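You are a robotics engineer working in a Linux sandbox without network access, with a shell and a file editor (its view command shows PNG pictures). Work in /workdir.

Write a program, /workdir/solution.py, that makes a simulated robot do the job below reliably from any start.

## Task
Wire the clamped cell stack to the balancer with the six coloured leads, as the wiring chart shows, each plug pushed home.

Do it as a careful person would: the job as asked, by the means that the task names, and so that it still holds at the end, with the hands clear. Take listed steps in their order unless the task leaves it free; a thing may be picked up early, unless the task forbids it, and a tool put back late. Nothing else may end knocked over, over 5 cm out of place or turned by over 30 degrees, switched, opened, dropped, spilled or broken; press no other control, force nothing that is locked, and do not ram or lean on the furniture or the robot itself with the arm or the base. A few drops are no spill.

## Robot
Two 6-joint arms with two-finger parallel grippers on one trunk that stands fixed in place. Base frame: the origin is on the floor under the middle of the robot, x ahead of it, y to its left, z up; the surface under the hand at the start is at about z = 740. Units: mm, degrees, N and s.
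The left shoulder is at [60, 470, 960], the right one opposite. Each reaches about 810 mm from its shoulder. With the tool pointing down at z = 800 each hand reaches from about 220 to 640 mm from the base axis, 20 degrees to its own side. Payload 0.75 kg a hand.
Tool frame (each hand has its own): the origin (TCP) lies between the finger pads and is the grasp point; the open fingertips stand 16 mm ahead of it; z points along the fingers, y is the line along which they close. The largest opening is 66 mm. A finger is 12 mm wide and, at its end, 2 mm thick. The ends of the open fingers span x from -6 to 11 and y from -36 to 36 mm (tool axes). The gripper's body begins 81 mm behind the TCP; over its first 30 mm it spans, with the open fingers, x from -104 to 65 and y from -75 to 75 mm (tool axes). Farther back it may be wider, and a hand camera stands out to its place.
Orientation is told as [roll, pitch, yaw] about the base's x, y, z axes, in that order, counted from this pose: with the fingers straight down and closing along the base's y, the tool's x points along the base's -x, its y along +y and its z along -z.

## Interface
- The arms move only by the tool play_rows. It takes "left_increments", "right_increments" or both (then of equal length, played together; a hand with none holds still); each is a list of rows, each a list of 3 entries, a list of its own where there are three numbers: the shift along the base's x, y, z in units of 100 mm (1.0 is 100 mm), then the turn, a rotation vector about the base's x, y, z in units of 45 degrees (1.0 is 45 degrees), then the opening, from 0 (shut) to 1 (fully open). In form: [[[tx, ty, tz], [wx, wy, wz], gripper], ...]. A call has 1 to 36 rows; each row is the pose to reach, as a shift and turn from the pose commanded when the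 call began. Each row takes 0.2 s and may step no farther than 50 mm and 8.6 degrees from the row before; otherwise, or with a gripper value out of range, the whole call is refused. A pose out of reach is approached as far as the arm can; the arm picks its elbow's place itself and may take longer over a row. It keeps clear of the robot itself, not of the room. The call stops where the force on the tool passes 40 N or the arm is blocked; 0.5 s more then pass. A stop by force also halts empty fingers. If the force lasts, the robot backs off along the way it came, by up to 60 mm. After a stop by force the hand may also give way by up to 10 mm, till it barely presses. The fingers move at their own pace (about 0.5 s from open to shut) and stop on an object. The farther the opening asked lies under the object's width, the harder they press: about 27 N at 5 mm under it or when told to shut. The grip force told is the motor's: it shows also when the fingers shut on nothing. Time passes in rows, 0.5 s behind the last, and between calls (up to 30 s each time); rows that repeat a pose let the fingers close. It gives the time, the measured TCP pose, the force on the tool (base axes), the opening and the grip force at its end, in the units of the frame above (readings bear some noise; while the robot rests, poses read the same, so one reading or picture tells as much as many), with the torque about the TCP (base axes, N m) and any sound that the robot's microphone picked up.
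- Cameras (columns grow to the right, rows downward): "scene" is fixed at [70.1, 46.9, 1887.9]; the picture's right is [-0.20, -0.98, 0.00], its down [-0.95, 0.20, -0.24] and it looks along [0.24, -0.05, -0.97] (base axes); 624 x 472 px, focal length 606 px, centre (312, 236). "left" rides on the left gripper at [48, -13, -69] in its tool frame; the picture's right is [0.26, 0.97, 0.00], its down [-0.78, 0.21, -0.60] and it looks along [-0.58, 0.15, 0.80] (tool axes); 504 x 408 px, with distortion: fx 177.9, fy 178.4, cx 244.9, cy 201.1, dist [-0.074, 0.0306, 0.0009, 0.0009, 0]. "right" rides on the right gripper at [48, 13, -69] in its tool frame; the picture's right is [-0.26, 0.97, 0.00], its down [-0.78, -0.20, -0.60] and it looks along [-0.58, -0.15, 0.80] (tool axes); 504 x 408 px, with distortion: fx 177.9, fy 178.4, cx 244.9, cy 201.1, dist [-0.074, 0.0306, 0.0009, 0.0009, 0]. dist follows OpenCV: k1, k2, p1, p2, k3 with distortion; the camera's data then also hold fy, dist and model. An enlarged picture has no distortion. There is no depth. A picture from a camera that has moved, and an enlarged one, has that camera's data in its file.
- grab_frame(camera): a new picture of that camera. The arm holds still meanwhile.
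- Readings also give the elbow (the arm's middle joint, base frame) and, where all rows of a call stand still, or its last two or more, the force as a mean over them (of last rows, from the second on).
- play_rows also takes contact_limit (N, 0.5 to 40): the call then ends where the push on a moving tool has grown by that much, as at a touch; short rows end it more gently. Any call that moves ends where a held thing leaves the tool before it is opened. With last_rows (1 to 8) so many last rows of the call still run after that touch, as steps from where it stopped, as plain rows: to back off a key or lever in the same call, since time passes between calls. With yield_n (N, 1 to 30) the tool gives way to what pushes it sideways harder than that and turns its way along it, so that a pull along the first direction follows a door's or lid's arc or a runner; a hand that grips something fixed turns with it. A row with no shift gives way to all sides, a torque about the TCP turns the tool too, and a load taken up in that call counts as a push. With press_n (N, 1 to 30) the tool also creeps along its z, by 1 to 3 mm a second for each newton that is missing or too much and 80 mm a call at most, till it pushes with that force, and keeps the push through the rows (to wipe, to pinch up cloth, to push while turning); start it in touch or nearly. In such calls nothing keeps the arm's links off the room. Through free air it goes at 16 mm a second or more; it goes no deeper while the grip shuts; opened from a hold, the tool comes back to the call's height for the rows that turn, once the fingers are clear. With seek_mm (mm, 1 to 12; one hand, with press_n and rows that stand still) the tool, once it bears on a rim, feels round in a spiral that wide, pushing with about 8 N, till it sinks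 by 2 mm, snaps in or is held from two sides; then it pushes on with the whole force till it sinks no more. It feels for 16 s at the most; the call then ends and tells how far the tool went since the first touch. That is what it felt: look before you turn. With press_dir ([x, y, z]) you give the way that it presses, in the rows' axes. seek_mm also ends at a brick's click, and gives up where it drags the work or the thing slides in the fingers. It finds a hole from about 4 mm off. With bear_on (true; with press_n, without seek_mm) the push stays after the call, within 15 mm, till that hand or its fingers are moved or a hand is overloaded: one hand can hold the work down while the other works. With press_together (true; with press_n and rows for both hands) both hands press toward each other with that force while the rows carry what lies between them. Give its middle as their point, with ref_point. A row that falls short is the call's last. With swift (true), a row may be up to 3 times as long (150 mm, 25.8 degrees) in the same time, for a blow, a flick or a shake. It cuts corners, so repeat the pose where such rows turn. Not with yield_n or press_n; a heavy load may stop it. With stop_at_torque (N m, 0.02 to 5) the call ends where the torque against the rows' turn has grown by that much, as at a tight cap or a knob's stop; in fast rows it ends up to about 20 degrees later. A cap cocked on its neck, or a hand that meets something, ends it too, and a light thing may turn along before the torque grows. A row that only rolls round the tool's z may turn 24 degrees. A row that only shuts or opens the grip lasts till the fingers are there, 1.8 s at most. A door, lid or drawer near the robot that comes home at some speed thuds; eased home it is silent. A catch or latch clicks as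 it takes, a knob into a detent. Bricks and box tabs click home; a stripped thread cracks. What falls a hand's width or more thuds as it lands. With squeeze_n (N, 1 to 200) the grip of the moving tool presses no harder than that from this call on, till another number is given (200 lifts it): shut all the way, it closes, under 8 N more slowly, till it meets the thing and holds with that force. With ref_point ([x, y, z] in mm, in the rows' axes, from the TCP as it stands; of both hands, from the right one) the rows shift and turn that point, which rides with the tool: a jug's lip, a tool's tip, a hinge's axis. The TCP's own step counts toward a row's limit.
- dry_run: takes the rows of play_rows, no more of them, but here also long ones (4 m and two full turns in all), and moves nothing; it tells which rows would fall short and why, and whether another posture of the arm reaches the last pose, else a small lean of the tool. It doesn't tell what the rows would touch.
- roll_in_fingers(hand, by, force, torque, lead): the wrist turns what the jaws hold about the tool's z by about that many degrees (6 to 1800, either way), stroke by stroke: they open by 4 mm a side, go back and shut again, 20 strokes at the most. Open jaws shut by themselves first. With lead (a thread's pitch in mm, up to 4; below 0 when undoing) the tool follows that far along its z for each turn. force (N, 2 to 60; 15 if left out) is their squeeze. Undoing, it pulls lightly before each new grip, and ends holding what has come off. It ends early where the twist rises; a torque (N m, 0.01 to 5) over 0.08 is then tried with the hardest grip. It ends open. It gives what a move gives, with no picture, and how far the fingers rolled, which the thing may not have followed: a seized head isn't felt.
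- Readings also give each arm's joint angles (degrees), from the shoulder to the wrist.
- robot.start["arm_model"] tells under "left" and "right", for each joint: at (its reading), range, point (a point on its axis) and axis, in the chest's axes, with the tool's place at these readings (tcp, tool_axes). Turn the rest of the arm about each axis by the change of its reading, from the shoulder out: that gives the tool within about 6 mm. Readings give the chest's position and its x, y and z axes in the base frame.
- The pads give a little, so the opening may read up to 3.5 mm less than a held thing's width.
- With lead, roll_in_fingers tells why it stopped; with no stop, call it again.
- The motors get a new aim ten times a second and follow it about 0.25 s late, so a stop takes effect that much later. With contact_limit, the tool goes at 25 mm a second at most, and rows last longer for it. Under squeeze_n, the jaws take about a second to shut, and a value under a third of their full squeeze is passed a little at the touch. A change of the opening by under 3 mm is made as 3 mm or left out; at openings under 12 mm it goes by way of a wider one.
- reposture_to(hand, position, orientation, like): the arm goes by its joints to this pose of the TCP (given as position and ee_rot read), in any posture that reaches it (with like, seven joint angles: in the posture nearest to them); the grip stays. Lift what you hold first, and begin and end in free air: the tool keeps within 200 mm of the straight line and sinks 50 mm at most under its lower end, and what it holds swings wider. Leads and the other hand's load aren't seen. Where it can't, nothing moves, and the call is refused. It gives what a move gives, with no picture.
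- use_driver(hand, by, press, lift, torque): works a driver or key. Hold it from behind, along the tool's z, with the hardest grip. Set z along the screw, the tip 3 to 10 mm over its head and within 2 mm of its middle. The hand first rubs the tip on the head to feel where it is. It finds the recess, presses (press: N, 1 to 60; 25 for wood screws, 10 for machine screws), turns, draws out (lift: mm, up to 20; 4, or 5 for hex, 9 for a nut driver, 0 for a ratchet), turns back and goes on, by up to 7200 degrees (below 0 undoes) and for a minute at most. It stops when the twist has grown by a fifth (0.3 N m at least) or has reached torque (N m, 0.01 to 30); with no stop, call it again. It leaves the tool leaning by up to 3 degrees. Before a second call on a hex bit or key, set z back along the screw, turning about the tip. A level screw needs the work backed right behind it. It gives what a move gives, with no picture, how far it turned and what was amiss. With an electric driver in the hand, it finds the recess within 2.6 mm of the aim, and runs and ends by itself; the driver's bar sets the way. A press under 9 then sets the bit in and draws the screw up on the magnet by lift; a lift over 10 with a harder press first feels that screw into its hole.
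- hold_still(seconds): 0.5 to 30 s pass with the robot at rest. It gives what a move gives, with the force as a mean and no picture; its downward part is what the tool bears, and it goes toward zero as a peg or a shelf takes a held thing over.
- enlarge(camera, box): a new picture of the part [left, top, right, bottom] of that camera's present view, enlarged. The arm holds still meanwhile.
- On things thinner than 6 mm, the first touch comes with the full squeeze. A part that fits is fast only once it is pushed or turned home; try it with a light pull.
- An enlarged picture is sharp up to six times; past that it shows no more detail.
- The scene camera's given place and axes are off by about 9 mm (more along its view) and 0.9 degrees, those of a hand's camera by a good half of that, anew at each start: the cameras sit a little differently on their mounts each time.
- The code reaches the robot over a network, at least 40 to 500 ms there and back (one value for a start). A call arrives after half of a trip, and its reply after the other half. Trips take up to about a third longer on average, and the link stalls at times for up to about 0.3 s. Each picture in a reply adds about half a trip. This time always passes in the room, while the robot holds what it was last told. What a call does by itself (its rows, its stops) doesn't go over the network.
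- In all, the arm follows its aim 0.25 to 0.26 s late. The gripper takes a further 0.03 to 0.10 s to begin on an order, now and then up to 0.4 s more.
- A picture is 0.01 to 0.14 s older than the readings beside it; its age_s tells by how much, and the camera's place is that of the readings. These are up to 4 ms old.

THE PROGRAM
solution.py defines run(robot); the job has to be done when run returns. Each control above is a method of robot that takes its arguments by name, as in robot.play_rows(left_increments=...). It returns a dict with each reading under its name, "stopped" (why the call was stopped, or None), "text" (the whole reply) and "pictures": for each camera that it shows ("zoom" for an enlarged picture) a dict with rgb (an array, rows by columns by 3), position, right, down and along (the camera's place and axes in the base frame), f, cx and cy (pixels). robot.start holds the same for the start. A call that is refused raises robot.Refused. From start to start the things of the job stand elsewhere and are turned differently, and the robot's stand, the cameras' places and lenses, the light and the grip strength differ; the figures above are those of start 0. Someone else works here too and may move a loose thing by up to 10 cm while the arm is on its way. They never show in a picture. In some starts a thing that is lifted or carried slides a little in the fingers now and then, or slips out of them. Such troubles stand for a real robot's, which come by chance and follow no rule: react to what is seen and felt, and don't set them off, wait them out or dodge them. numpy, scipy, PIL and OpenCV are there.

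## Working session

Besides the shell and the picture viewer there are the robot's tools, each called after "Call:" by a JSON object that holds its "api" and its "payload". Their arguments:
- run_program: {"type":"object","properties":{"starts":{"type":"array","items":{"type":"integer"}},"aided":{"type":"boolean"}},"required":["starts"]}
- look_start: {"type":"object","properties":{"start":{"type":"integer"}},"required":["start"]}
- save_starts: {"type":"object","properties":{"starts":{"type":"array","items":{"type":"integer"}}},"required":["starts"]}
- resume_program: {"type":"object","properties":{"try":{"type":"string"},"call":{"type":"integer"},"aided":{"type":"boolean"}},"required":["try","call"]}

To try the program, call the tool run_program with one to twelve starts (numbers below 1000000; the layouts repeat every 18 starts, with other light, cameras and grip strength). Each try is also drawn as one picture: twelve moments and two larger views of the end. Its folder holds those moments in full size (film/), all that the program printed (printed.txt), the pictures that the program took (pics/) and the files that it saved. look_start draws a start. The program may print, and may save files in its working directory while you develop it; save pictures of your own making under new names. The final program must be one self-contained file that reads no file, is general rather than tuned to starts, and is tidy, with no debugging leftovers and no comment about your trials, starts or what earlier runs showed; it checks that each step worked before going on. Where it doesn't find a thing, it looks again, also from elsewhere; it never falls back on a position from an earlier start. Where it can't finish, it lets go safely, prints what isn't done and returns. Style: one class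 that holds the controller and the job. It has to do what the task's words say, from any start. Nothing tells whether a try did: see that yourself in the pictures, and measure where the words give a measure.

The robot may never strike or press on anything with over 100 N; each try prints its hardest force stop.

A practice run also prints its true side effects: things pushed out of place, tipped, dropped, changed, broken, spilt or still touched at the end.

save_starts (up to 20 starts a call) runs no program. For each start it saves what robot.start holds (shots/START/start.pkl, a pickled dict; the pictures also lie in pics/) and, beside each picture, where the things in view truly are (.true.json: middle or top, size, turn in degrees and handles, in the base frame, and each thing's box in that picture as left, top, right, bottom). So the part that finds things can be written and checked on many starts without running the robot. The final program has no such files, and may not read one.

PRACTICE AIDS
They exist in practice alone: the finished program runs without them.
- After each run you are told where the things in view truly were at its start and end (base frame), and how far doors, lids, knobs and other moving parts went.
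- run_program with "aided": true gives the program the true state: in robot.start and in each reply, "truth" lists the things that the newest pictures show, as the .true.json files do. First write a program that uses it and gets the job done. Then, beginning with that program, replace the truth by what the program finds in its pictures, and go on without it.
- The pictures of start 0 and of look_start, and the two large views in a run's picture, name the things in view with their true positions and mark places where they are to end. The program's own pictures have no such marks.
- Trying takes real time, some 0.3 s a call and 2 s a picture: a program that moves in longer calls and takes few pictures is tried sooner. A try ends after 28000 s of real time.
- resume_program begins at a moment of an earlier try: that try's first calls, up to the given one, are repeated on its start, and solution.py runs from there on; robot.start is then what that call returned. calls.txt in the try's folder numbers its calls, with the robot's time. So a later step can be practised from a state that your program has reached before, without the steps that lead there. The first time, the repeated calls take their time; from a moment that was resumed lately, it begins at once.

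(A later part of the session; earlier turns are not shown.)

Call:
{"api": "run_program", "payload": {"starts": [100,101,102,103,104,105,106,107,108,109,110,111]}}

```text
start 100: the program ran to its end; ended at 1355 s after 757 calls; force stops 0; side effects: none; picture: runs/039_start100/film.png
truly, at the start (base frame, mm): green lead middle [521.0, 296.0, 743.0]; green plug middle [377.0, 290.0, 746.0], turned -79.0 degrees; green plug middle [385.0, 247.0, 746.0], turned -79.0 degrees; white lead middle [509.0, 142.0, 743.0]; white plug middle [368.0, 172.0, 746.0], turned -93.0 degrees; white plug middle [365.0, 128.0, 746.0], turned -93.0 degrees; black lead middle [491.0, 62.0, 743.0]; black plug middle [347.0, 53.0, 746.0], turned -78.0 degrees; black plug middle [356.0, 10.0, 746.0], turned -78.0 degrees; blue lead middle [598.0, -445.0, 743.0]; blue plug middle [473.0, -371.0, 746.0], turned -112.0 degrees; blue plug middle [456.0, -411.0, 746.0], turned -112.0 degrees; red lead middle [492.0, -445.0, 743.0]; red plug middle [361.0, -391.0, 746.0], turned -105.0 degrees; red plug middle [350.0, -434.0, 746.0], turned -105.0 degrees; yellow lead middle [498.0, -572.0, 743.0]
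truly, at the end (base frame, mm): green lead middle [496.0, -198.0, 893.0]; green plug middle [457.0, -65.0, 876.0], turned -132.0 degrees; green plug middle [507.0, -310.0, 799.0], turned -91.0 degrees; white lead middle [458.0, -202.0, 891.0]; white plug middle [517.0, -65.0, 876.0], turned 179.0 degrees; white plug middle [457.0, -310.0, 799.0], turned -167.0 degrees; black lead middle [486.0, -140.0, 856.0]; black plug middle [457.0, -15.0, 876.0], turned 160.0 degrees; black plug middle [507.0, -220.0, 799.0], turned 175.0 degrees; blue lead middle [542.0, -165.0, 834.0]; blue plug middle [457.0, -220.0, 799.0], turned 23.0 degrees; blue plug middle [517.0, -115.0, 876.0], turned -47.0 degrees; red lead middle [521.0, -187.0, 862.0]; red plug middle [457.0, -265.0, 799.0], turned 16.0 degrees; red plug middle [457.0, -115.0, 876.0], turned -36.0 degrees; yellow lead middle [439.0, -129.0, 883.0]
All six leads are wired as the chart shows and were seen to sit home.

start 101: the program ran to its end; ended at 1843 s after 861 calls; force stops 0; side effects: none; picture: runs/039_start101/film.png
truly, at the start (base frame, mm): green lead middle [532.0, 338.0, 743.0]; green plug middle [402.0, 401.0, 746.0], turned -107.0 degrees; green plug middle [389.0, 359.0, 746.0], turned -107.0 degrees; white lead middle [445.0, 195.0, 743.0]; white plug middle [324.0, 274.0, 746.0], turned -114.0 degrees; white plug middle [306.0, 234.0, 746.0], turned -114.0 degrees; black lead middle [463.0, 147.0, 748.0]; black plug middle [327.0, 174.0, 746.0], turned -103.0 degrees; black plug middle [317.0, 132.0, 746.0], turned -103.0 degrees; blue lead middle [539.0, -287.0, 744.0]; blue plug middle [390.0, -276.0, 746.0], turned -90.0 degrees; blue plug middle [404.0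, -313.0, 746.0], turned -90.0 degrees; red lead middle [457.0, -317.0, 743.0]; red plug middle [311.0, -315.0, 746.0], turned -81.0 degrees; red plug middle [319.0, -359.0, 746.0], turned -84.0 degrees; yellow lead middle [619.0, -439.0, 743.0]
truly, at the end (base frame, mm): green lead middle [498.0, -69.0, 868.0]; green plug middle [407.0, 35.0, 876.0], turned -84.0 degrees; green plug middle [457.0, -210.0, 799.0], turned -73.0 degrees; white lead middle [451.0, -71.0, 857.0]; white plug middle [467.0, 35.0, 876.0], turned -96.0 degrees; white plug middle [407.0, -210.0, 799.0], turned -166.0 degrees; black lead middle [378.0, -11.0, 830.0]; black plug middle [407.0, 85.0, 876.0], turned 103.0 degrees; black plug middle [457.0, -120.0, 799.0], turned -77.0 degrees; blue lead middle [391.0, -69.0, 832.0]; blue plug middle [407.0, -120.0, 799.0], turned -145.0 degrees; blue plug middle [467.0, -15.0, 876.0], turned -85.0 degrees; red lead middle [357.0, -68.0, 859.0]; red plug middle [407.0, -15.0, 876.0], turned -7.0 degrees; red plug middle [407.0, -165.0, 799.0], turned 15.0 degrees; yellow lead middle [402.0, -59.0, 855.0]
All six leads are wired as the chart shows and were seen to sit home.

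start 102: the program ran to its end; ended at 1436 s after 723 calls; force stops 0; side effects: none; picture: runs/039_start102/film.png
truly, at the start (base frame, mm): green lead middle [523.0, 362.0, 743.0]; green plug middle [387.0, 410.0, 746.0], turned -99.0 degrees; green plug middle [378.0, 366.0, 746.0], turned -102.0 degrees; white lead middle [595.0, 352.0, 745.0]; white plug middle [457.0, 310.0, 747.0], turned -64.0 degrees; white plug middle [475.0, 272.0, 747.0], turned -62.0 degrees; black lead middle [407.0, 195.0, 743.0]; black plug middle [296.0, 147.0, 746.0], turned -85.0 degrees; black plug middle [300.0, 103.0, 746.0], turned -85.0 degrees; blue lead middle [490.0, -253.0, 743.0]; blue plug middle [352.0, -224.0, 746.0], turned -102.0 degrees; blue plug middle [343.0, -267.0, 746.0], turned -102.0 degrees; red lead middle [569.0, -303.0, 743.0]; red plug middle [425.0, -288.0, 746.0], turned -87.0 degrees; red plug middle [427.0, -332.0, 746.0], turned -87.0 degrees; yellow lead middle [588.0, -484.0, 743.0]
truly, at the end (base frame, mm): green lead middle [471.0, -2.0, 850.0]; green plug middle [407.0, 85.0, 876.0], turned -75.0 degrees; green plug middle [457.0, -160.0, 799.0], turned -78.0 degrees; white lead middle [489.0, -35.0, 871.0]; white plug middle [467.0, 85.0, 876.0], turned -1.0 degrees; white plug middle [407.0, -160.0, 799.0], turned 109.0 degrees; black lead middle [361.0, 44.0, 903.0]; black plug middle [407.0, 135.0, 876.0], turned -35.0 degrees; black plug middle [457.0, -70.0, 800.0], turned -82.0 degrees; blue lead middle [382.0, 18.0, 838.0]; blue plug middle [467.0, 35.0, 876.0], turned -4.0 degrees; blue plug middle [407.0, -70.0, 799.0], turned 24.0 degrees; red lead middle [404.0, -53.0, 858.0]; red plug middle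 [407.0, 35.0, 876.0], turned 14.0 degrees; red plug middle [407.0, -115.0, 799.0], turned 15.0 degrees; yellow lead middle [417.0, 20.0, 848.0]
All six leads are wired as the chart shows and were seen to sit home.

start 103: the program ran to its end; ended at 2243 s after 1168 calls; force stops 14, the hardest at 42 N; side effects: none; picture: runs/039_start103/film.png
truly, at the start (base frame, mm): green lead middle [600.0, 270.0, 745.0]; green plug middle [493.0, 368.0, 747.0], turned -122.0 degrees; green plug middle [469.0, 330.0, 746.0], turned -122.0 degrees; white lead middle [519.0, 290.0, 744.0]; white plug middle [375.0, 295.0, 746.0], turned -83.0 degrees; white plug middle [380.0, 252.0, 746.0], turned -83.0 degrees; black lead middle [552.0, 209.0, 743.0]; black plug middle [410.0, 192.0, 746.0], turned -76.0 degrees; black plug middle [420.0, 149.0, 746.0], turned -74.0 degrees; blue lead middle [485.0, -223.0, 777.0]; blue plug middle [365.0, -250.0, 746.0], turned -75.0 degrees; blue plug middle [377.0, -293.0, 746.0], turned -75.0 degrees; red lead middle [490.0, -307.0, 743.0]; red plug middle [354.0, -355.0, 746.0], turned -62.0 degrees; red plug middle [375.0, -394.0, 746.0], turned -62.0 degrees; yellow lead middle [636.0, -566.0, 743.0]
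truly, at the end (base frame, mm): green lead middle [543.0, -54.0, 848.0]; green plug middle [457.0, 35.0, 876.0], turned -35.0 degrees; green plug middle [507.0, -210.0, 800.0], turned 16.0 degrees; white lead middle [417.0, -73.0, 878.0]; white plug middle [457.0, -210.0, 799.0], turned 107.0 degrees; white plug middle [517.0, 35.0, 876.0], turned -180.0 degrees; black lead middle [515.0, -13.0, 850.0]; black plug middle [457.0, 85.0, 876.0], turned -76.0 degrees; black plug middle [507.0, -120.0, 803.0], turned -86.0 degrees; blue lead middle [477.0, -88.0, 836.0]; blue plug middle [457.0, -120.0, 799.0], turned -161.0 degrees; blue plug middle [517.0, -15.0, 876.0], turned -111.0 degrees; red lead middle [377.0, -87.0, 867.0]; red plug middle [457.0, -15.0, 876.0], turned -19.0 degrees; red plug middle [457.0, -165.0, 799.0], turned 15.0 degrees; yellow lead middle [438.0, -36.0, 855.0]
Not done: a plug may not be home

start 104: the program ran to its end; ended at 1817 s after 1023 calls; force stops 0; side effects: none; picture: runs/039_start104/film.png
truly, at the start (base frame, mm): green lead middle [488.0, 316.0, 743.0]; green plug middle [344.0, 332.0, 746.0], turned -88.0 degrees; green plug middle [346.0, 289.0, 746.0], turned -88.0 degrees; white lead middle [639.0, 216.0, 743.0]; white plug middle [504.0, 208.0, 746.0], turned -94.0 degrees; white plug middle [501.0, 164.0, 746.0], turned -94.0 degrees; black lead middle [500.0, 147.0, 743.0]; black plug middle [361.0, 177.0, 746.0], turned -64.0 degrees; black plug middle [380.0, 137.0, 746.0], turned -64.0 degrees; blue lead middle [435.0, -344.0, 745.0]; blue plug middle [313.0, -264.0, 746.0], turned -111.0 degrees; blue plug middle [297.0, -305.0, 746.0], turned -111.0 degrees; red lead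 middle [449.0, -372.0, 743.0]; red plug middle [306.0, -346.0, 746.0], turned -92.0 degrees; red plug middle [305.0, -390.0, 746.0], turned -92.0 degrees; yellow lead middle [474.0, -484.0, 743.0]
truly, at the end (base frame, mm): green lead middle [444.0, -124.0, 857.0]; green plug middle [407.0, -15.0, 877.0], turned -93.0 degrees; green plug middle [457.0, -260.0, 799.0], turned -47.0 degrees; white lead middle [409.0, -157.0, 888.0]; white plug middle [467.0, -15.0, 876.0], turned 171.0 degrees; white plug middle [407.0, -260.0, 799.0], turned -166.0 degrees; black lead middle [475.0, -52.0, 842.0]; black plug middle [407.0, 35.0, 876.0], turned -97.0 degrees; black plug middle [457.0, -170.0, 799.0], turned -168.0 degrees; blue lead middle [381.0, -77.0, 840.0]; blue plug middle [467.0, -65.0, 876.0], turned -69.0 degrees; blue plug middle [407.0, -170.0, 799.0], turned 45.0 degrees; red lead middle [389.0, -159.0, 855.0]; red plug middle [407.0, -65.0, 876.0], turned 156.0 degrees; red plug middle [407.0, -215.0, 799.0], turned 18.0 degrees; yellow lead middle [387.0, -89.0, 858.0]
All six leads are wired as the chart shows and were seen to sit home.

start 105: the program ran to its end; ended at 2550 s after 1241 calls; force stops 4, the hardest at 42 N; side effects: none; picture: runs/039_start105/film.png
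truly, at the start (base frame, mm): green lead middle [560.0, 185.0, 743.0]; green plug middle [439.0, 265.0, 746.0], turned -115.0 degrees; green plug middle [421.0, 225.0, 746.0], turned -115.0 degrees; white lead middle [457.0, 213.0, 747.0]; white plug middle [315.0, 204.0, 746.0], turned -78.0 degrees; white plug middle [324.0, 161.0, 746.0], turned -78.0 degrees; black lead middle [369.0, -141.0, 767.0]; black plug middle [315.0, -25.0, 746.0], turned -100.0 degrees; black plug middle [307.0, -68.0, 746.0], turned -100.0 degrees; blue lead middle [449.0, -377.0, 743.0]; blue plug middle [304.0, -357.0, 746.0], turned -83.0 degrees; blue plug middle [309.0, -401.0, 746.0], turned -83.0 degrees; red lead middle [467.0, -481.0, 743.0]; red plug middle [327.0, -446.0, 746.0], turned -95.0 degrees; red plug middle [323.0, -490.0, 746.0], turned -95.0 degrees; yellow lead middle [489.0, -623.0, 743.0]
truly, at the end (base frame, mm): green lead middle [457.0, -188.0, 865.0]; green plug middle [407.0, -65.0, 876.0], turned -121.0 degrees; green plug middle [457.0, -310.0, 799.0], turned -134.0 degrees; white lead middle [425.0, -202.0, 873.0]; white plug middle [467.0, -65.0, 876.0], turned -180.0 degrees; white plug middle [407.0, -310.0, 799.0], turned -167.0 degrees; black lead middle [376.0, -109.0, 847.0]; black plug middle [407.0, -15.0, 877.0], turned 168.0 degrees; black plug middle [457.0, -220.0, 799.0], turned 45.0 degrees; blue lead middle [384.0, -124.0, 841.0]; blue plug middle [467.0, -115.0, 876.0], turned -47.0 degrees; blue plug middle [407.0, -220.0, 799.0], turned 59.0 degrees; red lead middle [337.0, -195.0, 848.0]; red plug middle [407.0, -265.0, 799.0], turned 16.0 degrees; red plug middle [407.0, -115.0, 876.0], turned 146.0 degrees; yellow lead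 middle [388.0, -129.0, 861.0]
All six leads are wired as the chart shows and were seen to sit home.

start 106: the program ran to its end; ended at 1813 s after 938 calls; force stops 2, the hardest at 48 N; side effects: none; picture: runs/039_start106/film.png
truly, at the start (base frame, mm): green lead middle [578.0, 213.0, 744.0]; green plug middle [447.0, 275.0, 746.0], turned -106.0 degrees; green plug middle [437.0, 237.0, 747.0], turned -106.0 degrees; white lead middle [495.0, 205.0, 746.0]; white plug middle [351.0, 198.0, 746.0], turned -80.0 degrees; white plug middle [356.0, 172.0, 746.0], turned -82.0 degrees; black lead middle [476.0, 157.0, 743.0]; black plug middle [342.0, 100.0, 746.0], turned -61.0 degrees; black plug middle [366.0, 63.0, 746.0], turned -60.0 degrees; blue lead middle [481.0, -430.0, 743.0]; blue plug middle [367.0, -363.0, 746.0], turned -96.0 degrees; blue plug middle [330.0, -398.0, 746.0], turned -114.0 degrees; red lead middle [515.0, -434.0, 745.0]; red plug middle [381.0, -470.0, 747.0], turned -64.0 degrees; red plug middle [379.0, -490.0, 746.0], turned -73.0 degrees; yellow lead middle [518.0, -653.0, 743.0]
truly, at the end (base frame, mm): green lead middle [467.0, -177.0, 859.0]; green plug middle [407.0, -65.0, 876.0], turned -116.0 degrees; green plug middle [457.0, -310.0, 799.0], turned -135.0 degrees; white lead middle [477.0, -193.0, 885.0]; white plug middle [407.0, -310.0, 799.0], turned -95.0 degrees; white plug middle [467.0, -65.0, 876.0], turned 89.0 degrees; black lead middle [391.0, -153.0, 861.0]; black plug middle [407.0, -15.0, 876.0], turned 163.0 degrees; black plug middle [457.0, -220.0, 799.0], turned -64.0 degrees; blue lead middle [384.0, -114.0, 843.0]; blue plug middle [467.0, -115.0, 876.0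], turned -61.0 degrees; blue plug middle [407.0, -220.0, 799.0], turned 60.0 degrees; red lead middle [519.0, -467.0, 743.0]; red plug middle [377.0, -479.0, 746.0], turned -84.0 degrees; red plug middle [378.0, -492.0, 746.0], turned -84.0 degrees; yellow lead middle [402.0, -125.0, 871.0]
Not done: B4, 5

start 107: the program ran to its end; ended at 2417 s after 1231 calls; force stops 6, the hardest at 40 N; side effects: none; picture: runs/039_start107/film.png
truly, at the start (base frame, mm): green lead middle [598.0, 319.0, 743.0]; green plug middle [458.0, 351.0, 746.0], turned -94.0 degrees; green plug middle [454.0, 307.0, 746.0], turned -94.0 degrees; white lead middle [497.0, 229.0, 744.0]; white plug middle [348.0, 256.0, 746.0], turned -93.0 degrees; white plug middle [361.0, 220.0, 746.0], turned -91.0 degrees; black lead middle [490.0, 153.0, 744.0]; black plug middle [352.0, 135.0, 746.0], turned -74.0 degrees; black plug middle [354.0, 90.0, 746.0], turned -73.0 degrees; blue lead middle [387.0, -312.0, 745.0]; blue plug middle [297.0, -207.0, 746.0], turned -89.0 degrees; blue plug middle [298.0, -251.0, 746.0], turned -89.0 degrees; red lead middle [473.0, -376.0, 744.0]; red plug middle [331.0, -348.0, 746.0], turned -93.0 degrees; red plug middle [330.0, -392.0, 746.0], turned -92.0 degrees; yellow lead middle [447.0, -453.0, 743.0]
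truly, at the end (base frame, mm): green lead middle [464.0, -140.0, 863.0]; green plug middle [407.0, -15.0, 876.0], turned -120.0 degrees; green plug middle [457.0, -260.0, 799.0], turned -136.0 degrees; white lead middle [381.0, -120.0, 864.0]; white plug middle [407.0, -260.0, 799.0], turned 15.0 degrees; white plug middle [466.0, -15.0, 883.0], turned 168.0 degrees; black lead middle [405.0, -97.0, 854.0]; black plug middle [407.0, 35.0, 876.0], turned -104.0 degrees; black plug middle [457.0, -170.0, 799.0], turned -76.0 degrees; blue lead middle [383.0, -114.0, 827.0]; blue plug middle [467.0, -65.0, 876.0], turned -42.0 degrees; blue plug middle [407.0, -170.0, 799.0], turned -145.0 degrees; red lead middle [468.0, -125.0, 850.0]; red plug middle [407.0, -215.0, 799.0], turned 16.0 degrees; red plug middle [407.0, -65.0, 876.0], turned -20.0 degrees; yellow lead middle [394.0, -83.0, 855.0]
Not done: a plug may not be home

start 108: the program ran to its end; ended at 6254 s after 3205 calls; force stops 63, the hardest at 187 N; side effects: none; picture: runs/039_start108/film.png
truly, at the start (base frame, mm): green lead middle [522.0, 424.0, 743.0]; green plug middle [377.0, 420.0, 746.0], turned -80.0 degrees; green plug middle [385.0, 376.0, 746.0], turned -80.0 degrees; white lead middle [504.0, 277.0, 745.0]; white plug middle [356.0, 283.0, 747.0], turned -84.0 degrees; white plug middle [368.0, 237.0, 746.0], turned -89.0 degrees; black lead middle [418.0, 254.0, 743.0]; black plug middle [277.0, 220.0, 746.0], turned -68.0 degrees; black plug middle [294.0, 179.0, 746.0], turned -70.0 degrees; blue lead middle [388.0, -277.0, 752.0]; blue plug middle [283.0, -229.0, 746.0], turned -79.0 degrees; blue plug middle [291.0, -273.0, 746.0], turned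 -80.0 degrees; red lead middle [561.0, -422.0, 743.0]; red plug middle [430.0, -358.0, 746.0], turned -107.0 degrees; red plug middle [417.0, -400.0, 746.0], turned -107.0 degrees; yellow lead middle [427.0, -349.0, 745.0]
truly, at the end (base frame, mm): green lead middle [320.0, -93.0, 828.0]; green plug middle [357.0, 36.0, 876.0], turned 127.0 degrees; green plug middle [407.0, -210.0, 799.0], turned -49.0 degrees; white lead middle [316.0, -83.0, 849.0]; white plug middle [417.0, 35.0, 876.0], turned -134.0 degrees; white plug middle [357.0, -210.0, 799.0], turned 179.0 degrees; black lead middle [443.0, 22.0, 864.0]; black plug middle [407.0, -120.0, 799.0], turned -68.0 degrees; black plug middle [357.0, 85.0, 876.0], turned -43.0 degrees; blue lead middle [358.0, -64.0, 829.0]; blue plug middle [417.0, -15.0, 876.0], turned 93.0 degrees; blue plug middle [357.0, -120.0, 799.0], turned -178.0 degrees; red lead middle [415.0, -118.0, 838.0]; red plug middle [357.0, -165.0, 799.0], turned -123.0 degrees; red plug middle [357.0, -15.0, 876.0], turned -3.0 degrees; yellow lead middle [405.0, -31.0, 868.0]
All six leads are wired as the chart shows and were seen to sit home.

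start 109: the program ran to its end; ended at 9734 s after 5209 calls; force stops 4, the hardest at 40 N; side effects: none; picture: runs/039_start109/film.png
truly, at the start (base frame, mm): green lead middle [618.0, 432.0, 743.0]; green plug middle [479.0, 390.0, 746.0], turned -64.0 degrees; green plug middle [499.0, 350.0, 746.0], turned -64.0 degrees; white lead middle [492.0, 257.0, 743.0]; white plug middle [349.0, 278.0, 746.0], turned -89.0 degrees; white plug middle [349.0, 234.0, 746.0], turned -89.0 degrees; black lead middle [499.0, 154.0, 743.0]; black plug middle [384.0, 146.0, 746.0], turned -107.0 degrees; black plug middle [371.0, 104.0, 746.0], turned -107.0 degrees; blue lead middle [641.0, -269.0, 743.0]; blue plug middle [494.0, -253.0, 746.0], turned -79.0 degrees; blue plug middle [503.0, -296.0, 746.0], turned -79.0 degrees; red lead middle [493.0, -325.0, 745.0]; red plug middle [374.0, -241.0, 746.0], turned -94.0 degrees; red plug middle [371.0, -285.0, 746.0], turned -94.0 degrees; yellow lead middle [492.0, -305.0, 743.0]
truly, at the end (base frame, mm): green lead middle [485.0, -72.0, 868.0]; green plug middle [457.0, 35.0, 876.0], turned -95.0 degrees; green plug middle [507.0, -210.0, 799.0], turned -99.0 degrees; white lead middle [496.0, 224.0, 752.0]; white plug middle [513.0, 222.0, 750.0], turned 127.0 degrees; white plug middle [457.0, 241.0, 749.0], turned 110.0 degrees; black lead middle [417.0, -31.0, 836.0]; black plug middle [507.0, -120.0, 799.0], turned -74.0 degrees; black plug middle [457.0, 85.0, 876.0], turned 94.0 degrees; blue lead middle [421.0, -25.0, 838.0]; blue plug middle [517.0, -15.0, 876.0], turned -73.0 degrees; blue plug middle [457.0, -120.0, 799.0], turned -173.0 degrees; red lead middle [431.0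, -103.0, 850.0]; red plug middle [457.0, -15.0, 876.0], turned -24.0 degrees; red plug middle [457.0, -165.0, 799.0], turned 16.0 degrees; yellow lead middle [464.0, -28.0, 853.0]
Not done: T, 6

start 110: the program did not end by itself; ended at 14753 s after 8109 calls; force stops 55, the hardest at 168 N; side effects: wi blue lead a on the floor; wi blue lead b on the floor; wi green lead a is still touched; wi green lead b is still touched; wi green lead is still touched; picture: runs/039_start110/film.png
truly, at the start (base frame, mm): green lead middle [612.0, 274.0, 744.0]; green plug middle [474.0, 315.0, 747.0], turned -98.0 degrees; green plug middle [467.0, 271.0, 747.0], turned -98.0 degrees; white lead middle [463.0, 261.0, 743.0]; white plug middle [323.0, 223.0, 746.0], turned -66.0 degrees; white plug middle [341.0, 183.0, 746.0], turned -66.0 degrees; black lead middle [552.0, 93.0, 743.0]; black plug middle [423.0, 158.0, 746.0], turned -108.0 degrees; black plug middle [410.0, 116.0, 746.0], turned -108.0 degrees; blue lead middle [621.0, -353.0, 743.0]; blue plug middle [470.0, -335.0, 746.0], turned -87.0 degrees; blue plug middle [485.0, -384.0, 746.0], turned -91.0 degrees; red lead middle [478.0, -387.0, 743.0]; red plug middle [333.0, -393.0, 746.0], turned -79.0 degrees; red plug middle [342.0, -436.0, 746.0], turned -79.0 degrees; yellow lead middle [602.0, -473.0, 743.0]
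truly, at the end (base frame, mm): green lead middle [386.0, -137.0, 1054.0]; green plug middle [406.0, -16.0, 891.0], turned -180.0 degrees; green plug middle [367.0, -308.0, 1077.0], turned 11.0 degrees; white lead middle [495.0, -556.0, 756.0]; white plug middle [371.0, -473.0, 748.0], turned -117.0 degrees; white plug middle [508.0, -411.0, 747.0], turned 19.0 degrees; black lead middle [447.0, 194.0, 755.0]; black plug middle [374.0, 344.0, 749.0], turned -88.0 degrees; black plug middle [473.0, 191.0, 751.0], turned 16.0 degrees; blue lead middle [219.0, 61.0, 49.0]; red lead middle [356.0, -147.0, 822.0]; red plug middle [407.0, -65.0, 876.0], turned -83.0 degrees; red plug middle [407.0, -215.0, 799.0], turned 60.0 degrees; yellow lead middle [427.0, -137.0, 821.0]; yellow plug middle [346.0, -162.0, 749.0], turned 138.0 degrees; yellow plug middle [386.0, -25.0, 875.0], turned 18.0 degrees

start 111: the program ran to its end; ended at 1311 s after 721 calls; force stops 0; side effects: none; picture: runs/039_start111/film.png
truly, at the start (base frame, mm): green lead middle [455.0, 419.0, 743.0]; green plug middle [312.0, 440.0, 746.0], turned -90.0 degrees; green plug middle [312.0, 396.0, 746.0], turned -90.0 degrees; white lead middle [550.0, 364.0, 743.0]; white plug middle [415.0, 312.0, 746.0], turned -60.0 degrees; white plug middle [437.0, 273.0, 746.0], turned -60.0 degrees; black lead middle [453.0, 209.0, 743.0]; black plug middle [323.0, 204.0, 746.0], turned -97.0 degrees; black plug middle [318.0, 161.0, 746.0], turned -97.0 degrees; blue lead middle [522.0, -249.0, 743.0]; blue plug middle [379.0, -225.0, 746.0], turned -91.0 degrees; blue plug middle [378.0, -269.0, 746.0], turned -91.0 degrees; red lead middle [508.0, -346.0, 743.0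]; red plug middle [368.0, -310.0, 746.0], turned -96.0 degrees; red plug middle [364.0, -354.0, 746.0], turned -96.0 degrees; yellow lead middle [449.0, -452.0, 743.0]
truly, at the end (base frame, mm): green lead middle [459.0, -15.0, 871.0]; green plug middle [406.0, 86.0, 878.0], turned -72.0 degrees; green plug middle [457.0, -160.0, 799.0], turned -75.0 degrees; white lead middle [411.0, -44.0, 857.0]; white plug middle [467.0, 85.0, 876.0], turned -170.0 degrees; white plug middle [407.0, -160.0, 799.0], turned -76.0 degrees; black lead middle [376.0, 44.0, 841.0]; black plug middle [407.0, 135.0, 876.0], turned 122.0 degrees; black plug middle [457.0, -70.0, 799.0], turned -87.0 degrees; blue lead middle [438.0, -12.0, 828.0]; blue plug middle [467.0, 35.0, 876.0], turned 3.0 degrees; blue plug middle [407.0, -70.0, 799.0], turned 30.0 degrees; red lead middle [389.0, -54.0, 858.0]; red plug middle [407.0, 35.0, 876.0], turned 10.0 degrees; red plug middle [407.0, -115.0, 799.0], turned 16.0 degrees; yellow lead middle [420.0, 22.0, 851.0]
All six leads are wired as the chart shows and were seen to sit home.
```

```bash
cd /workdir; ls; wc -l src/*.py; cat mk2.sh lg.sh; ls runs | tail -20
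```

```text
__pycache__
cal0.py
devlib.py
e1.py
e10.py
e11.py
e2.py
e3.py
e4.py
e5.py
e6.py
e7.py
e8.py
e9.py
lg.sh
lib.py
m1.py
m10.py
m11.py
m12.py
m13.py
m14.py
m15.py
m16.py
m17.py
m18.py
m19.py
m2.py
m20.py
m21.py
m22.py
m23.py
m24.py
m25.py
m26.py
m27.py
m28.py
m29.py
m3.py
m30.py
m31.py
m32.py
m4.py
m5.py
m6.py
m7.py
m8.py
m9.py
mk.sh
mk2.sh
mode.py
pics
runs
sheet.py
shots
show.py
solution.py
src
src_bak1
src_bak2
src_bak3
src_old_handover
start0
tipl.py
tmp
vis0.py
   226 src/a_head.py
   128 src/b_disc.py
   192 src/c_plug.py
   373 src/d_base.py
   119 src/dev.py
    54 src/e_find.py
   291 src/f_take.py
   243 src/g_insert.py
   100 src/h_job.py
    12 src/x1.py
     8 src/x10.py
    14 src/x2.py
    23 src/x3.py
    33 src/x4.py
    15 src/x5.py
    37 src/x6.py
    49 src/x7.py
    16 src/x8.py
    23 src/x9.py
  1956 total
#!/bin/bash
cd /workdir/src; cat [a-h]_*.py dev.py "$@" > ../solution.py; python3 -m py_compile ../solution.py
#!/bin/bash
# lg.sh RUN [lo hi]: condensed log
awk -v lo=${2:-0} -v hi=${3:-99999} '{ if (match($0, /\[[0-9]+/)) n = substr($0, RSTART + 1, RLENGTH - 1) + 0; if ($1 == "thread") n = last; last = n; if (n >= lo && n <= hi) print }' runs/$1/out.txt | grep -v "approach\|press\[\|meeting_point\|offer\[" | grep -v "check_hold.*True\|sight_socket.*\*" | cut -c1-${W:-150} | sed 's/stopped in row//; s/the force on the tool passed its limit/FORCE/; s/(the readings.*//'
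033_start31
033_start33
033_start7
034_start24
035_start24
036_start24
037_start24
038_start18
039_start100
039_start101
039_start102
039_start103
039_start104
039_start105
039_start106
039_start107
039_start108
039_start109
039_start110
039_start111
```

```bash
cd /workdir; cat src/a_*.py src/b_*.py
```

```text
"""Wires the cell stack to the balancer with the six coloured leads.

The arms are first calibrated against the two socket panels. Each plug is then found with a hand
camera, taken by its body, set over its socket by sight, pushed home and checked. Plugs that the
inserting arm cannot take are passed over by the other hand or first laid down in a better place.
Lengths are in mm and angles in degrees; poses are 4 x 4 matrices in the base frame.
"""
import itertools
from types import SimpleNamespace

import cv2
import numpy as np
from scipy import ndimage
from scipy.optimize import least_squares
from scipy.spatial.transform import Rotation

X, Y, Z = np.eye(3)
SIDE = {'left': 1.0, 'right': -1.0}
OTHER = {'left': 'right', 'right': 'left'}

# The wiring chart: lead colour -> (socket on the stack, socket on the balancer), in an order that keeps the way free.
WIRING = {'blue': ('B3', '4'), 'black': ('B0', '1'), 'yellow': ('B1', '2'),
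          'red': ('B4', '5'), 'green': ('B2', '3'), 'white': ('T', '6')}

# Socket panels: names row by row from the far left, pitch along x and y, height, outline.
PANELS = {'stack': SimpleNamespace(names=('B1', 'T', 'B3', 'B0', 'B2', 'B4'), pitch=(60, 50), height=122,
                                   low=(-61, -80), high=(57, 80)),
          'balancer': SimpleNamespace(names=('1', '2', '3', '4', '5', '6'), pitch=(50, 45), height=45,
                                      low=(-57, -73), high=(108, 73))}
SOCKETS = {name: (key, np.array([(0.5 - i // 3) * panel.pitch[0], (1 - i % 3) * panel.pitch[1], 0.0]))
           for key, panel in PANELS.items() for i, name in enumerate(panel.names)}
DISC_RADIUS = 10.6
TABLE_HEIGHT = 740.0

# Plug frame: origin in the middle of the body, z along the pin.
PLUG_HALF, PLUG_BEVEL, PLUG_FACE, PLUG_TIP, PLUG_TAIL = 6.5, 2.93, 16.0, 32.0, -28.0
BODY_WIDTH = 12.0
HANG_LENGTH, CABLE_BEND = 486.0, 28.0

# Tints as (log red/green, log blue/green) against the stack's grey top, with the range of their strength.
TINTS = {'neutral': ((0.02, -0.025), 0, 1.5), 'mat': ((-0.2, 0.135), 0.85, 1.3), 'brass': ((0.07, -0.32), 0.65, 1.5),
         'green': ((-0.6, -0.44), 0.55, 2), 'blue': ((-0.33, 0.5), 0.72, 2), 'red': ((0.8, 0.02), 0.5, 2),
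         'yellow': ((0.15, -0.95), 0.75, 2)}

JOINT_RANGE = np.array([[-175, 175], [-104, 70], [20, 178], [-175, 175], [12, 126], [-175, 175]], float)
FULL_OPENING = 66.0
WRIST_LENGTH = 199.7
HOVER, OVER_CABLES = 60.0, 260.0
TETHERED_SPEED = 8.0
STILL = (np.zeros(3), np.zeros(3))

# The hand as spheres (x, y, z, radius) in the tool frame; a finger's y counts from its pad.
FINGER = np.array([[x, y, z, r] for xs, y, z, r in (
    ((-1, 6.5), 1, 16, 1.5), ((-3.5, 7.5), 3.5, 8, 2.5), ((-6, 8), 6, -3, 4.5), ((-9, 8), 10.5, -17, 7.5),
    ((-13, 9), 14.5, -33, 10), ((-18, 17), 17, -49, 11.5), ((-10, 10), 17, -66, 13)) for x in xs])
PALM = np.array([[x, y, -85, 16] for x in (-8, 7) for y in range(-63, 64, 21)]
                + [[x, y, z, 9] for x, z in ((-107, -115), (-102, -102), (-69, -117), (-74, -130)) for y in (-15, 15)]
                + [[-88, 0, -116, 20], [-50, 0, -122, 16], [-10, 0, -115, 34], [0, 0, -150, 36], [0, 0, -190, 38],
                   [55, -16, -81, 14], [32, -8, -86, 8]])


def socket_of(colour, hand):
    """The left hand serves the stack and the right hand the balancer."""
    return WIRING[colour][hand == 'right']


def unit(v):
    return np.asarray(v, float) / np.linalg.norm(v)


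def rigid(rotation=np.eye(3), origin=(0, 0, 0)):
    pose = np.eye(4)
    pose[:3, :3], pose[:3, 3] = rotation, origin
    return pose


def shift(v):
    return rigid(origin=v)


def spin(axis, angle):
    """Turn about the x (0), y (1) or z (2) axis."""
    c, s = np.cos(np.radians(angle)), np.sin(np.radians(angle))
    i, j = (axis + 1) % 3, (axis + 2) % 3
    pose = np.eye(4)
    pose[i, i], pose[i, j], pose[j, i], pose[j, j] = c, -s, s, c
    return pose


def nudge(v):
    """Pose from a rotation vector and a shift."""
    return rigid(cv2.Rodrigues(np.radians(np.array(v[:3], float)))[0], v[3:6])


def turn_between(a, b):
    """Rotation vector, in base axes, that takes pose a to pose b."""
    return Rotation.from_matrix(b[:3, :3] @ a[:3, :3].T).as_rotvec(degrees=True)


def apart(a, b):
    return np.linalg.norm(a[:3, 3] - b[:3, 3])


def inverse(pose):
    return rigid(pose[:3, :3].T, -pose[:3, :3].T @ pose[:3, 3])


def apply(pose, points):
    return np.asarray(points, float) @ pose[:3, :3].T + pose[:3, 3]


def frame(z, x, origin):
    """Pose with its z along z and its x as near to x as can be."""
    z = unit(z)
    y = unit(np.cross(z, x))
    return rigid(np.c_[np.cross(y, z), y, z], origin)


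def heading(angle):
    return np.array([np.cos(np.radians(angle)), np.sin(np.radians(angle)), 0.0])


def bearing(v):
    return np.degrees(np.arctan2(v[1], v[0]))


def shoulder(hand):
    return np.array([60.0, 470.0 * SIDE[hand], 960.0])


def arm_chain(hand, q):
    """Elbow, wrist and tool pose at these joint angles."""
    s = SIDE[hand]
    upper = shift(shoulder(hand)) @ spin(2, -s * q[0]) @ spin(1, q[1])
    elbow = upper @ shift((60, 0, 300)) @ spin(1, q[2])
    wrist = elbow @ shift((0, 0, 300)) @ spin(2, -s * q[3]) @ spin(1, q[4]) @ spin(2, -s * q[5])
    return elbow[:3, 3], wrist[:3, 3], wrist @ shift(WRIST_LENGTH * Z)


def forward(hand, q):
    return arm_chain(hand, q)[2]


def backward(hand, pose):
    """Joint angles for a tool pose, or None where it is out of reach."""
    s = SIDE[hand]
    w = apply(pose, -WRIST_LENGTH * Z) - shoulder(hand)
    upper, skew = np.hypot(60, 300), np.arctan2(60, 300)
    c = (w @ w - upper ** 2 - 300 ** 2) / (2 * upper * 300)
    if abs(c) > 1:
        return None
    bend = np.arccos(c)
    lift = np.arctan2(np.hypot(w[0], w[1]), w[2]) - np.arctan2(300 * np.sin(bend), upper + 300 * np.cos(bend))
    m = inverse(spin(2, bearing(w)) @ spin(1, np.degrees(lift + bend))) @ pose
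    return np.degrees([-s * np.arctan2(w[1], w[0]), lift - skew, bend + skew, -s * np.arctan2(m[1, 2], m[0, 2]),
                       np.arccos(np.clip(m[2, 2], -1, 1)), -s * np.arctan2(m[2, 1], -m[2, 0])])


def joint_margin(q):
    return -np.inf if q is None else np.minimum(q - JOINT_RANGE[:, 0], JOINT_RANGE[:, 1] - q).min()


def hand_spheres(hand, opening):
    finger = FINGER + [0, opening / 2, 0, 0]
    return np.vstack([finger, finger * [1, -1, 1, 1], PALM * [1, SIDE[hand], 1, 1]])


def arm_spheres(hand, q, opening):
    """Centres and radii of the spheres that cover hand and forearm."""
    elbow, wrist, pose = arm_chain(hand, q)
    spheres = hand_spheres(hand, opening)
    forearm = wrist + np.linspace(0.13, 1, 7)[:, None] * (elbow - wrist)
    return np.vstack([apply(pose, spheres[:, :3]), forearm]), np.r_[spheres[:, 3], np.full(7, 40.0)]


def spheres_distance(a, b):
    return (np.linalg.norm(a[0][:, None] - b[0], axis=-1) - a[1][:, None] - b[1]).min()


def box_distance(points, low, high):
    d = np.maximum(np.subtract(low, points), np.subtract(points, high))
    return np.linalg.norm(np.maximum(d, 0), axis=-1) + np.minimum(d.max(-1), 0)


def segment_distance(points, a, b):
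    along = np.clip((points - a) @ (b - a) / max((b - a) @ (b - a), 1e-9), 0, 1)
    return np.linalg.norm(points - a - along[..., None] * (b - a), axis=-1)


def camera_mount(hand):
    s = SIDE[hand]
    return frame((-0.5769, 0.1532 * s, 0.8023), (0.2565 * s, 0.9665, 0), (47.9, -12.8 * s, -69.1))


def grip_pose(lean, station, sink, facing=1):
    """Tool pose in the frame of a plug whose x is up.

    The fingers point down and lean toward the pin (facing 1) or the cable (-1); their lowest corner is at that
    station along the plug and sink below its axis.
    """
    c, s = np.cos(np.radians(lean)), np.sin(np.radians(lean))
    pose = frame(s * facing * Z - c * X, s * X + c * facing * Z, station * Z - sink * X)
    return pose @ shift((2 if lean >= 0 else -7.5, 0, -17.5))


def hanging_cable(plug):
    """Points along a lead that hangs from a plug in that pose; the last is the middle of its far plug."""
    tail = -plug[:3, 2]
    outward = tail * [1, 1, 0] / max(np.hypot(*tail[:2]), 1e-6)
    first = np.arccos(np.clip(-tail[2], -0.999, 1)) / 2
    lengths = np.r_[np.arange(10, 130, 15), HANG_LENGTH]
    angles = 2 * np.arctan(np.tan(first / 2) * np.exp(-lengths / CABLE_BEND))
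    out, up = 2 * CABLE_BEND * (np.sin(first) - np.sin(angles)), 2 * CABLE_BEND * (np.cos(angles) - np.cos(first)) - lengths
    return apply(plug, PLUG_TAIL * Z) + out[:, None] * outward + up[:, None] * Z


def cable_gap(hand, tool, cable):
    """Least gap between a cable, given as a chain of points, and the body of the hand."""
    spheres = PALM * [1, SIDE[hand], 1, 1]
    centres = apply(tool, spheres[:, :3])
    return min((segment_distance(centres, a, b) - spheres[:, 3]).min() for a, b in zip(cable, cable[1:]))


AIR_GRIP = grip_pose(42, -1, 8)


def project(view, points):
    """Pixels of base-frame points in a view."""
    p = apply(view.to_camera, points)
    return view.centre + view.focal * p[..., :2] / np.maximum(p[..., 2:], 1)


def sample(image, pixels):
    pixels = np.asarray(pixels, np.float32)
    return cv2.remap(image, pixels[..., 0], pixels[..., 1], cv2.INTER_LINEAR, borderMode=cv2.BORDER_REPLICATE)


def visible(view, pixels):
    """Which pixels lie in the picture and are not hidden by the fingers."""
    u, v = np.moveaxis(np.round(pixels).astype(int), -1, 0)
    rows, columns = view.free.shape
    inside = (u > 0) & (v > 0) & (u < columns - 1) & (v < rows - 1)
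    return inside & view.free[np.clip(v, 0, rows - 1), np.clip(u, 0, columns - 1)]


def finger_mask(view, mount, opening):
    """True where the picture is not covered by the hand's own fingers."""
    sections = [(17.5, -2, 7.5, 0, 2.5), (-32, -22, 18.5, 4, 24), (-48, -28, 27, 6, 27)]
    rings = [[(x, y + opening / 2, z) for x in (x0, x1) for y in (y0, y1)] for z, x0, x1, y0, y1 in sections]
    covered = np.zeros(view.image.shape[:2], np.uint8)
    for sign, k in itertools.product((1, -1), (0, 1)):
        p = apply(inverse(mount), np.array(rings[k] + rings[k + 1]) * [1, sign, 1])
        pixels = view.centre + view.focal * p[:, :2] / np.maximum(p[:, 2:], 1)
        cv2.fillConvexPoly(covered, cv2.convexHull(np.round(pixels).astype(np.int32)), 1)
    return cv2.distanceTransform(1 - covered, cv2.DIST_L2, 3) > view.focal * 0.012


def socket_points(panel):
    return np.array([SOCKETS[name][1] for name in PANELS[panel].names])


def ring_response(patch):
    """How much each place of a top view (1 mm a pixel) looks like the middle of a socket's disc."""
    patch = cv2.GaussianBlur(patch, (0, 0), 0.8)
    gx, gy = cv2.Sobel(patch, cv2.CV_32F, 1, 0) / 8, cv2.Sobel(patch, cv2.CV_32F, 0, 1) / 8
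    strength = (gx * gx + gy * gy).sum(2) + 40
    y, x = np.mgrid[-14:15, -14:15]
    r = np.hypot(x, y) + 1e-6
    ring = np.exp(-0.5 * (r - DISC_RADIUS) ** 2)
    ring = ring / ring.sum() / r ** 2
    return (cv2.filter2D((gx * gx - gy * gy).sum(2) / strength, -1, np.float32(ring * (x * x - y * y)))
            + cv2.filter2D((2 * gx * gy).sum(2) / strength, -1, np.float32(ring * 2 * x * y)))


def match_discs(view, pose, points, span):
    """Rough pixels of a panel's discs within span of where pose puts them, and which were seen."""
    half = (points[0, :2] + span + 20).astype(int)
    x, y = np.mgrid[-half[0]:half[0] + 1, -half[1]:half[1] + 1]
    pixels = project(view, apply(pose, np.stack([x, y, 0 * x], -1)))
    response = ring_response(sample(view.image, pixels)) * visible(view, pixels)
    tolerant = ndimage.maximum_filter(response, 7)
    best, cells = -np.inf, None
    for scale, angle in itertools.product((0.92, 0.96, 1, 1.04, 1.08), range(-9, 10, 3)):
        corners = np.round(scale * apply(spin(2, angle), points)[:, :2]).astype(int) + half - span
        total = sum(tolerant[i:i + 2 * span + 1, j:j + 2 * span + 1] for i, j in corners)
        if total.max() > best:
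            best, cells = total.max(), corners + np.unravel_index(total.argmax(), total.shape)
    for cell in cells:
        low = np.maximum(cell - 5, 0)
        window = response[low[0]:cell[0] + 6, low[1]:cell[1] + 6]
        cell[:] = low + np.unravel_index(window.argmax(), window.shape)
    return pixels[cells[:, 0], cells[:, 1]], response[cells[:, 0], cells[:, 1]] > 0.3


def fit_disc(view, pose, point, reach):
    """Middle of the disc near a point of the panel, in the panel's frame, or None."""
    rays = np.array([heading(a) for a in range(0, 360, 6)])
    radii = np.arange(DISC_RADIUS - reach - 1, DISC_RADIUS + reach + 1.01, 0.1)
    pixels = project(view, apply(pose, point + rays[:, None] * radii[:, None]))
    slope = ndimage.gaussian_filter1d(sample(view.image, pixels).sum(2), 2.5, axis=1, order=1)[:, 8:-8]
    peak = slope.argmax(1)
    good = visible(view, pixels).all(1) & (slope.max(1) > 4) & (peak > 0) & (peak < slope.shape[1] - 1)
    offsets, design, weights = radii[8:-8][peak] - DISC_RADIUS, np.c_[rays[:, :2], np.ones(len(rays))], good * 1.0
    for tolerance in (1.5, 0.8, 0.5, 0.3, 0.25, 0.25):
        fit = np.linalg.solve(design.T * weights @ design + np.diag([1e-3, 1e-3, 1]), design.T * weights @ offsets)
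        weights = good * np.exp(-0.5 * ((offsets - design @ fit) / tolerance) ** 2)
    return point + [fit[0], fit[1], 0] if weights.sum() > 24 else None


def locate_disc(view, middle):
    """Middle of the level disc that is seen at that point, with the distance that its size tells; or None."""
    rim = DISC_RADIUS * np.array([heading(a) for a in range(0, 360, 4)])
    scale, move = view.focal / np.linalg.norm(middle - view.camera[:3, 3]), np.zeros(3)
    for span in (0.8, 0.5, 0.4):
        pixels = project(view, middle + move + rim)
        normals = (np.roll(pixels, -1, 0) - np.roll(pixels, 1, 0)) @ [[0, 1], [-1, 0]]
        normals /= np.linalg.norm(normals, axis=1)[:, None]
        offsets = np.linspace(-1, 1, 33)[:, None] * max(span * scale, 2)
        lines = pixels + offsets[..., None] * normals
        slope = (sample(view.smooth, lines + 0.6 * normals) - sample(view.smooth, lines - 0.6 * normals)).sum(2)
        crest = np.maximum(slope - 0.7 * slope.max(0), 1e-9)
        edges = pixels + ((crest * offsets).sum(0) / crest.sum(0))[:, None] * normals
        good = (slope.max(0) > 12) & visible(view, pixels)

        def residual(v):
            return np.r_[((project(view, middle + v + rim) - edges) * normals).sum(1)[good] / scale / 0.08, v / 2.5]
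        fit = least_squares(residual, move, loss='cauchy')
        move = fit.x
    return middle + move if (np.abs(fit.fun[:-3]) < 1).sum() > 35 else None


def fit_points(view, pose, points, pixels, noise):
    """The pose near the given one that puts the points on the pixels, and the error left."""
    def residual(v):
        return np.r_[(project(view, apply(pose @ nudge(v), points)) - pixels).ravel() / noise, v[:3] / 6, v[3:] / 40]
    fit = least_squares(residual, np.zeros(6), loss='soft_l1')
    return pose @ nudge(fit.x), noise * np.sqrt(np.mean(fit.fun[:-6] ** 2))


def find_panel(view, panel, pose, span):
    """Pose of a socket panel as this view shows it, with the discs seen and their pixels, or None."""
    points = socket_points(panel)
    pixels, seen = match_discs(view, pose, points, span)
    for reach, noise in ((2.5, 1.5), (1.5, 0.3), (1.5, 0.3), (None, 0.3)):
        if seen.sum() < 4:
            return None
        pose, error = fit_points(view, pose, points[seen], pixels[seen], noise)
        if reach:
            middles = [fit_disc(view, pose, point, reach) for point in points]
            seen = np.array([middle is not None for middle in middles])
            pixels = project(view, apply(pose, [p if m is None else m for p, m in zip(points, middles)]))
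    return (pose, points[seen], pixels[seen]) if error < 0.3 else None
```

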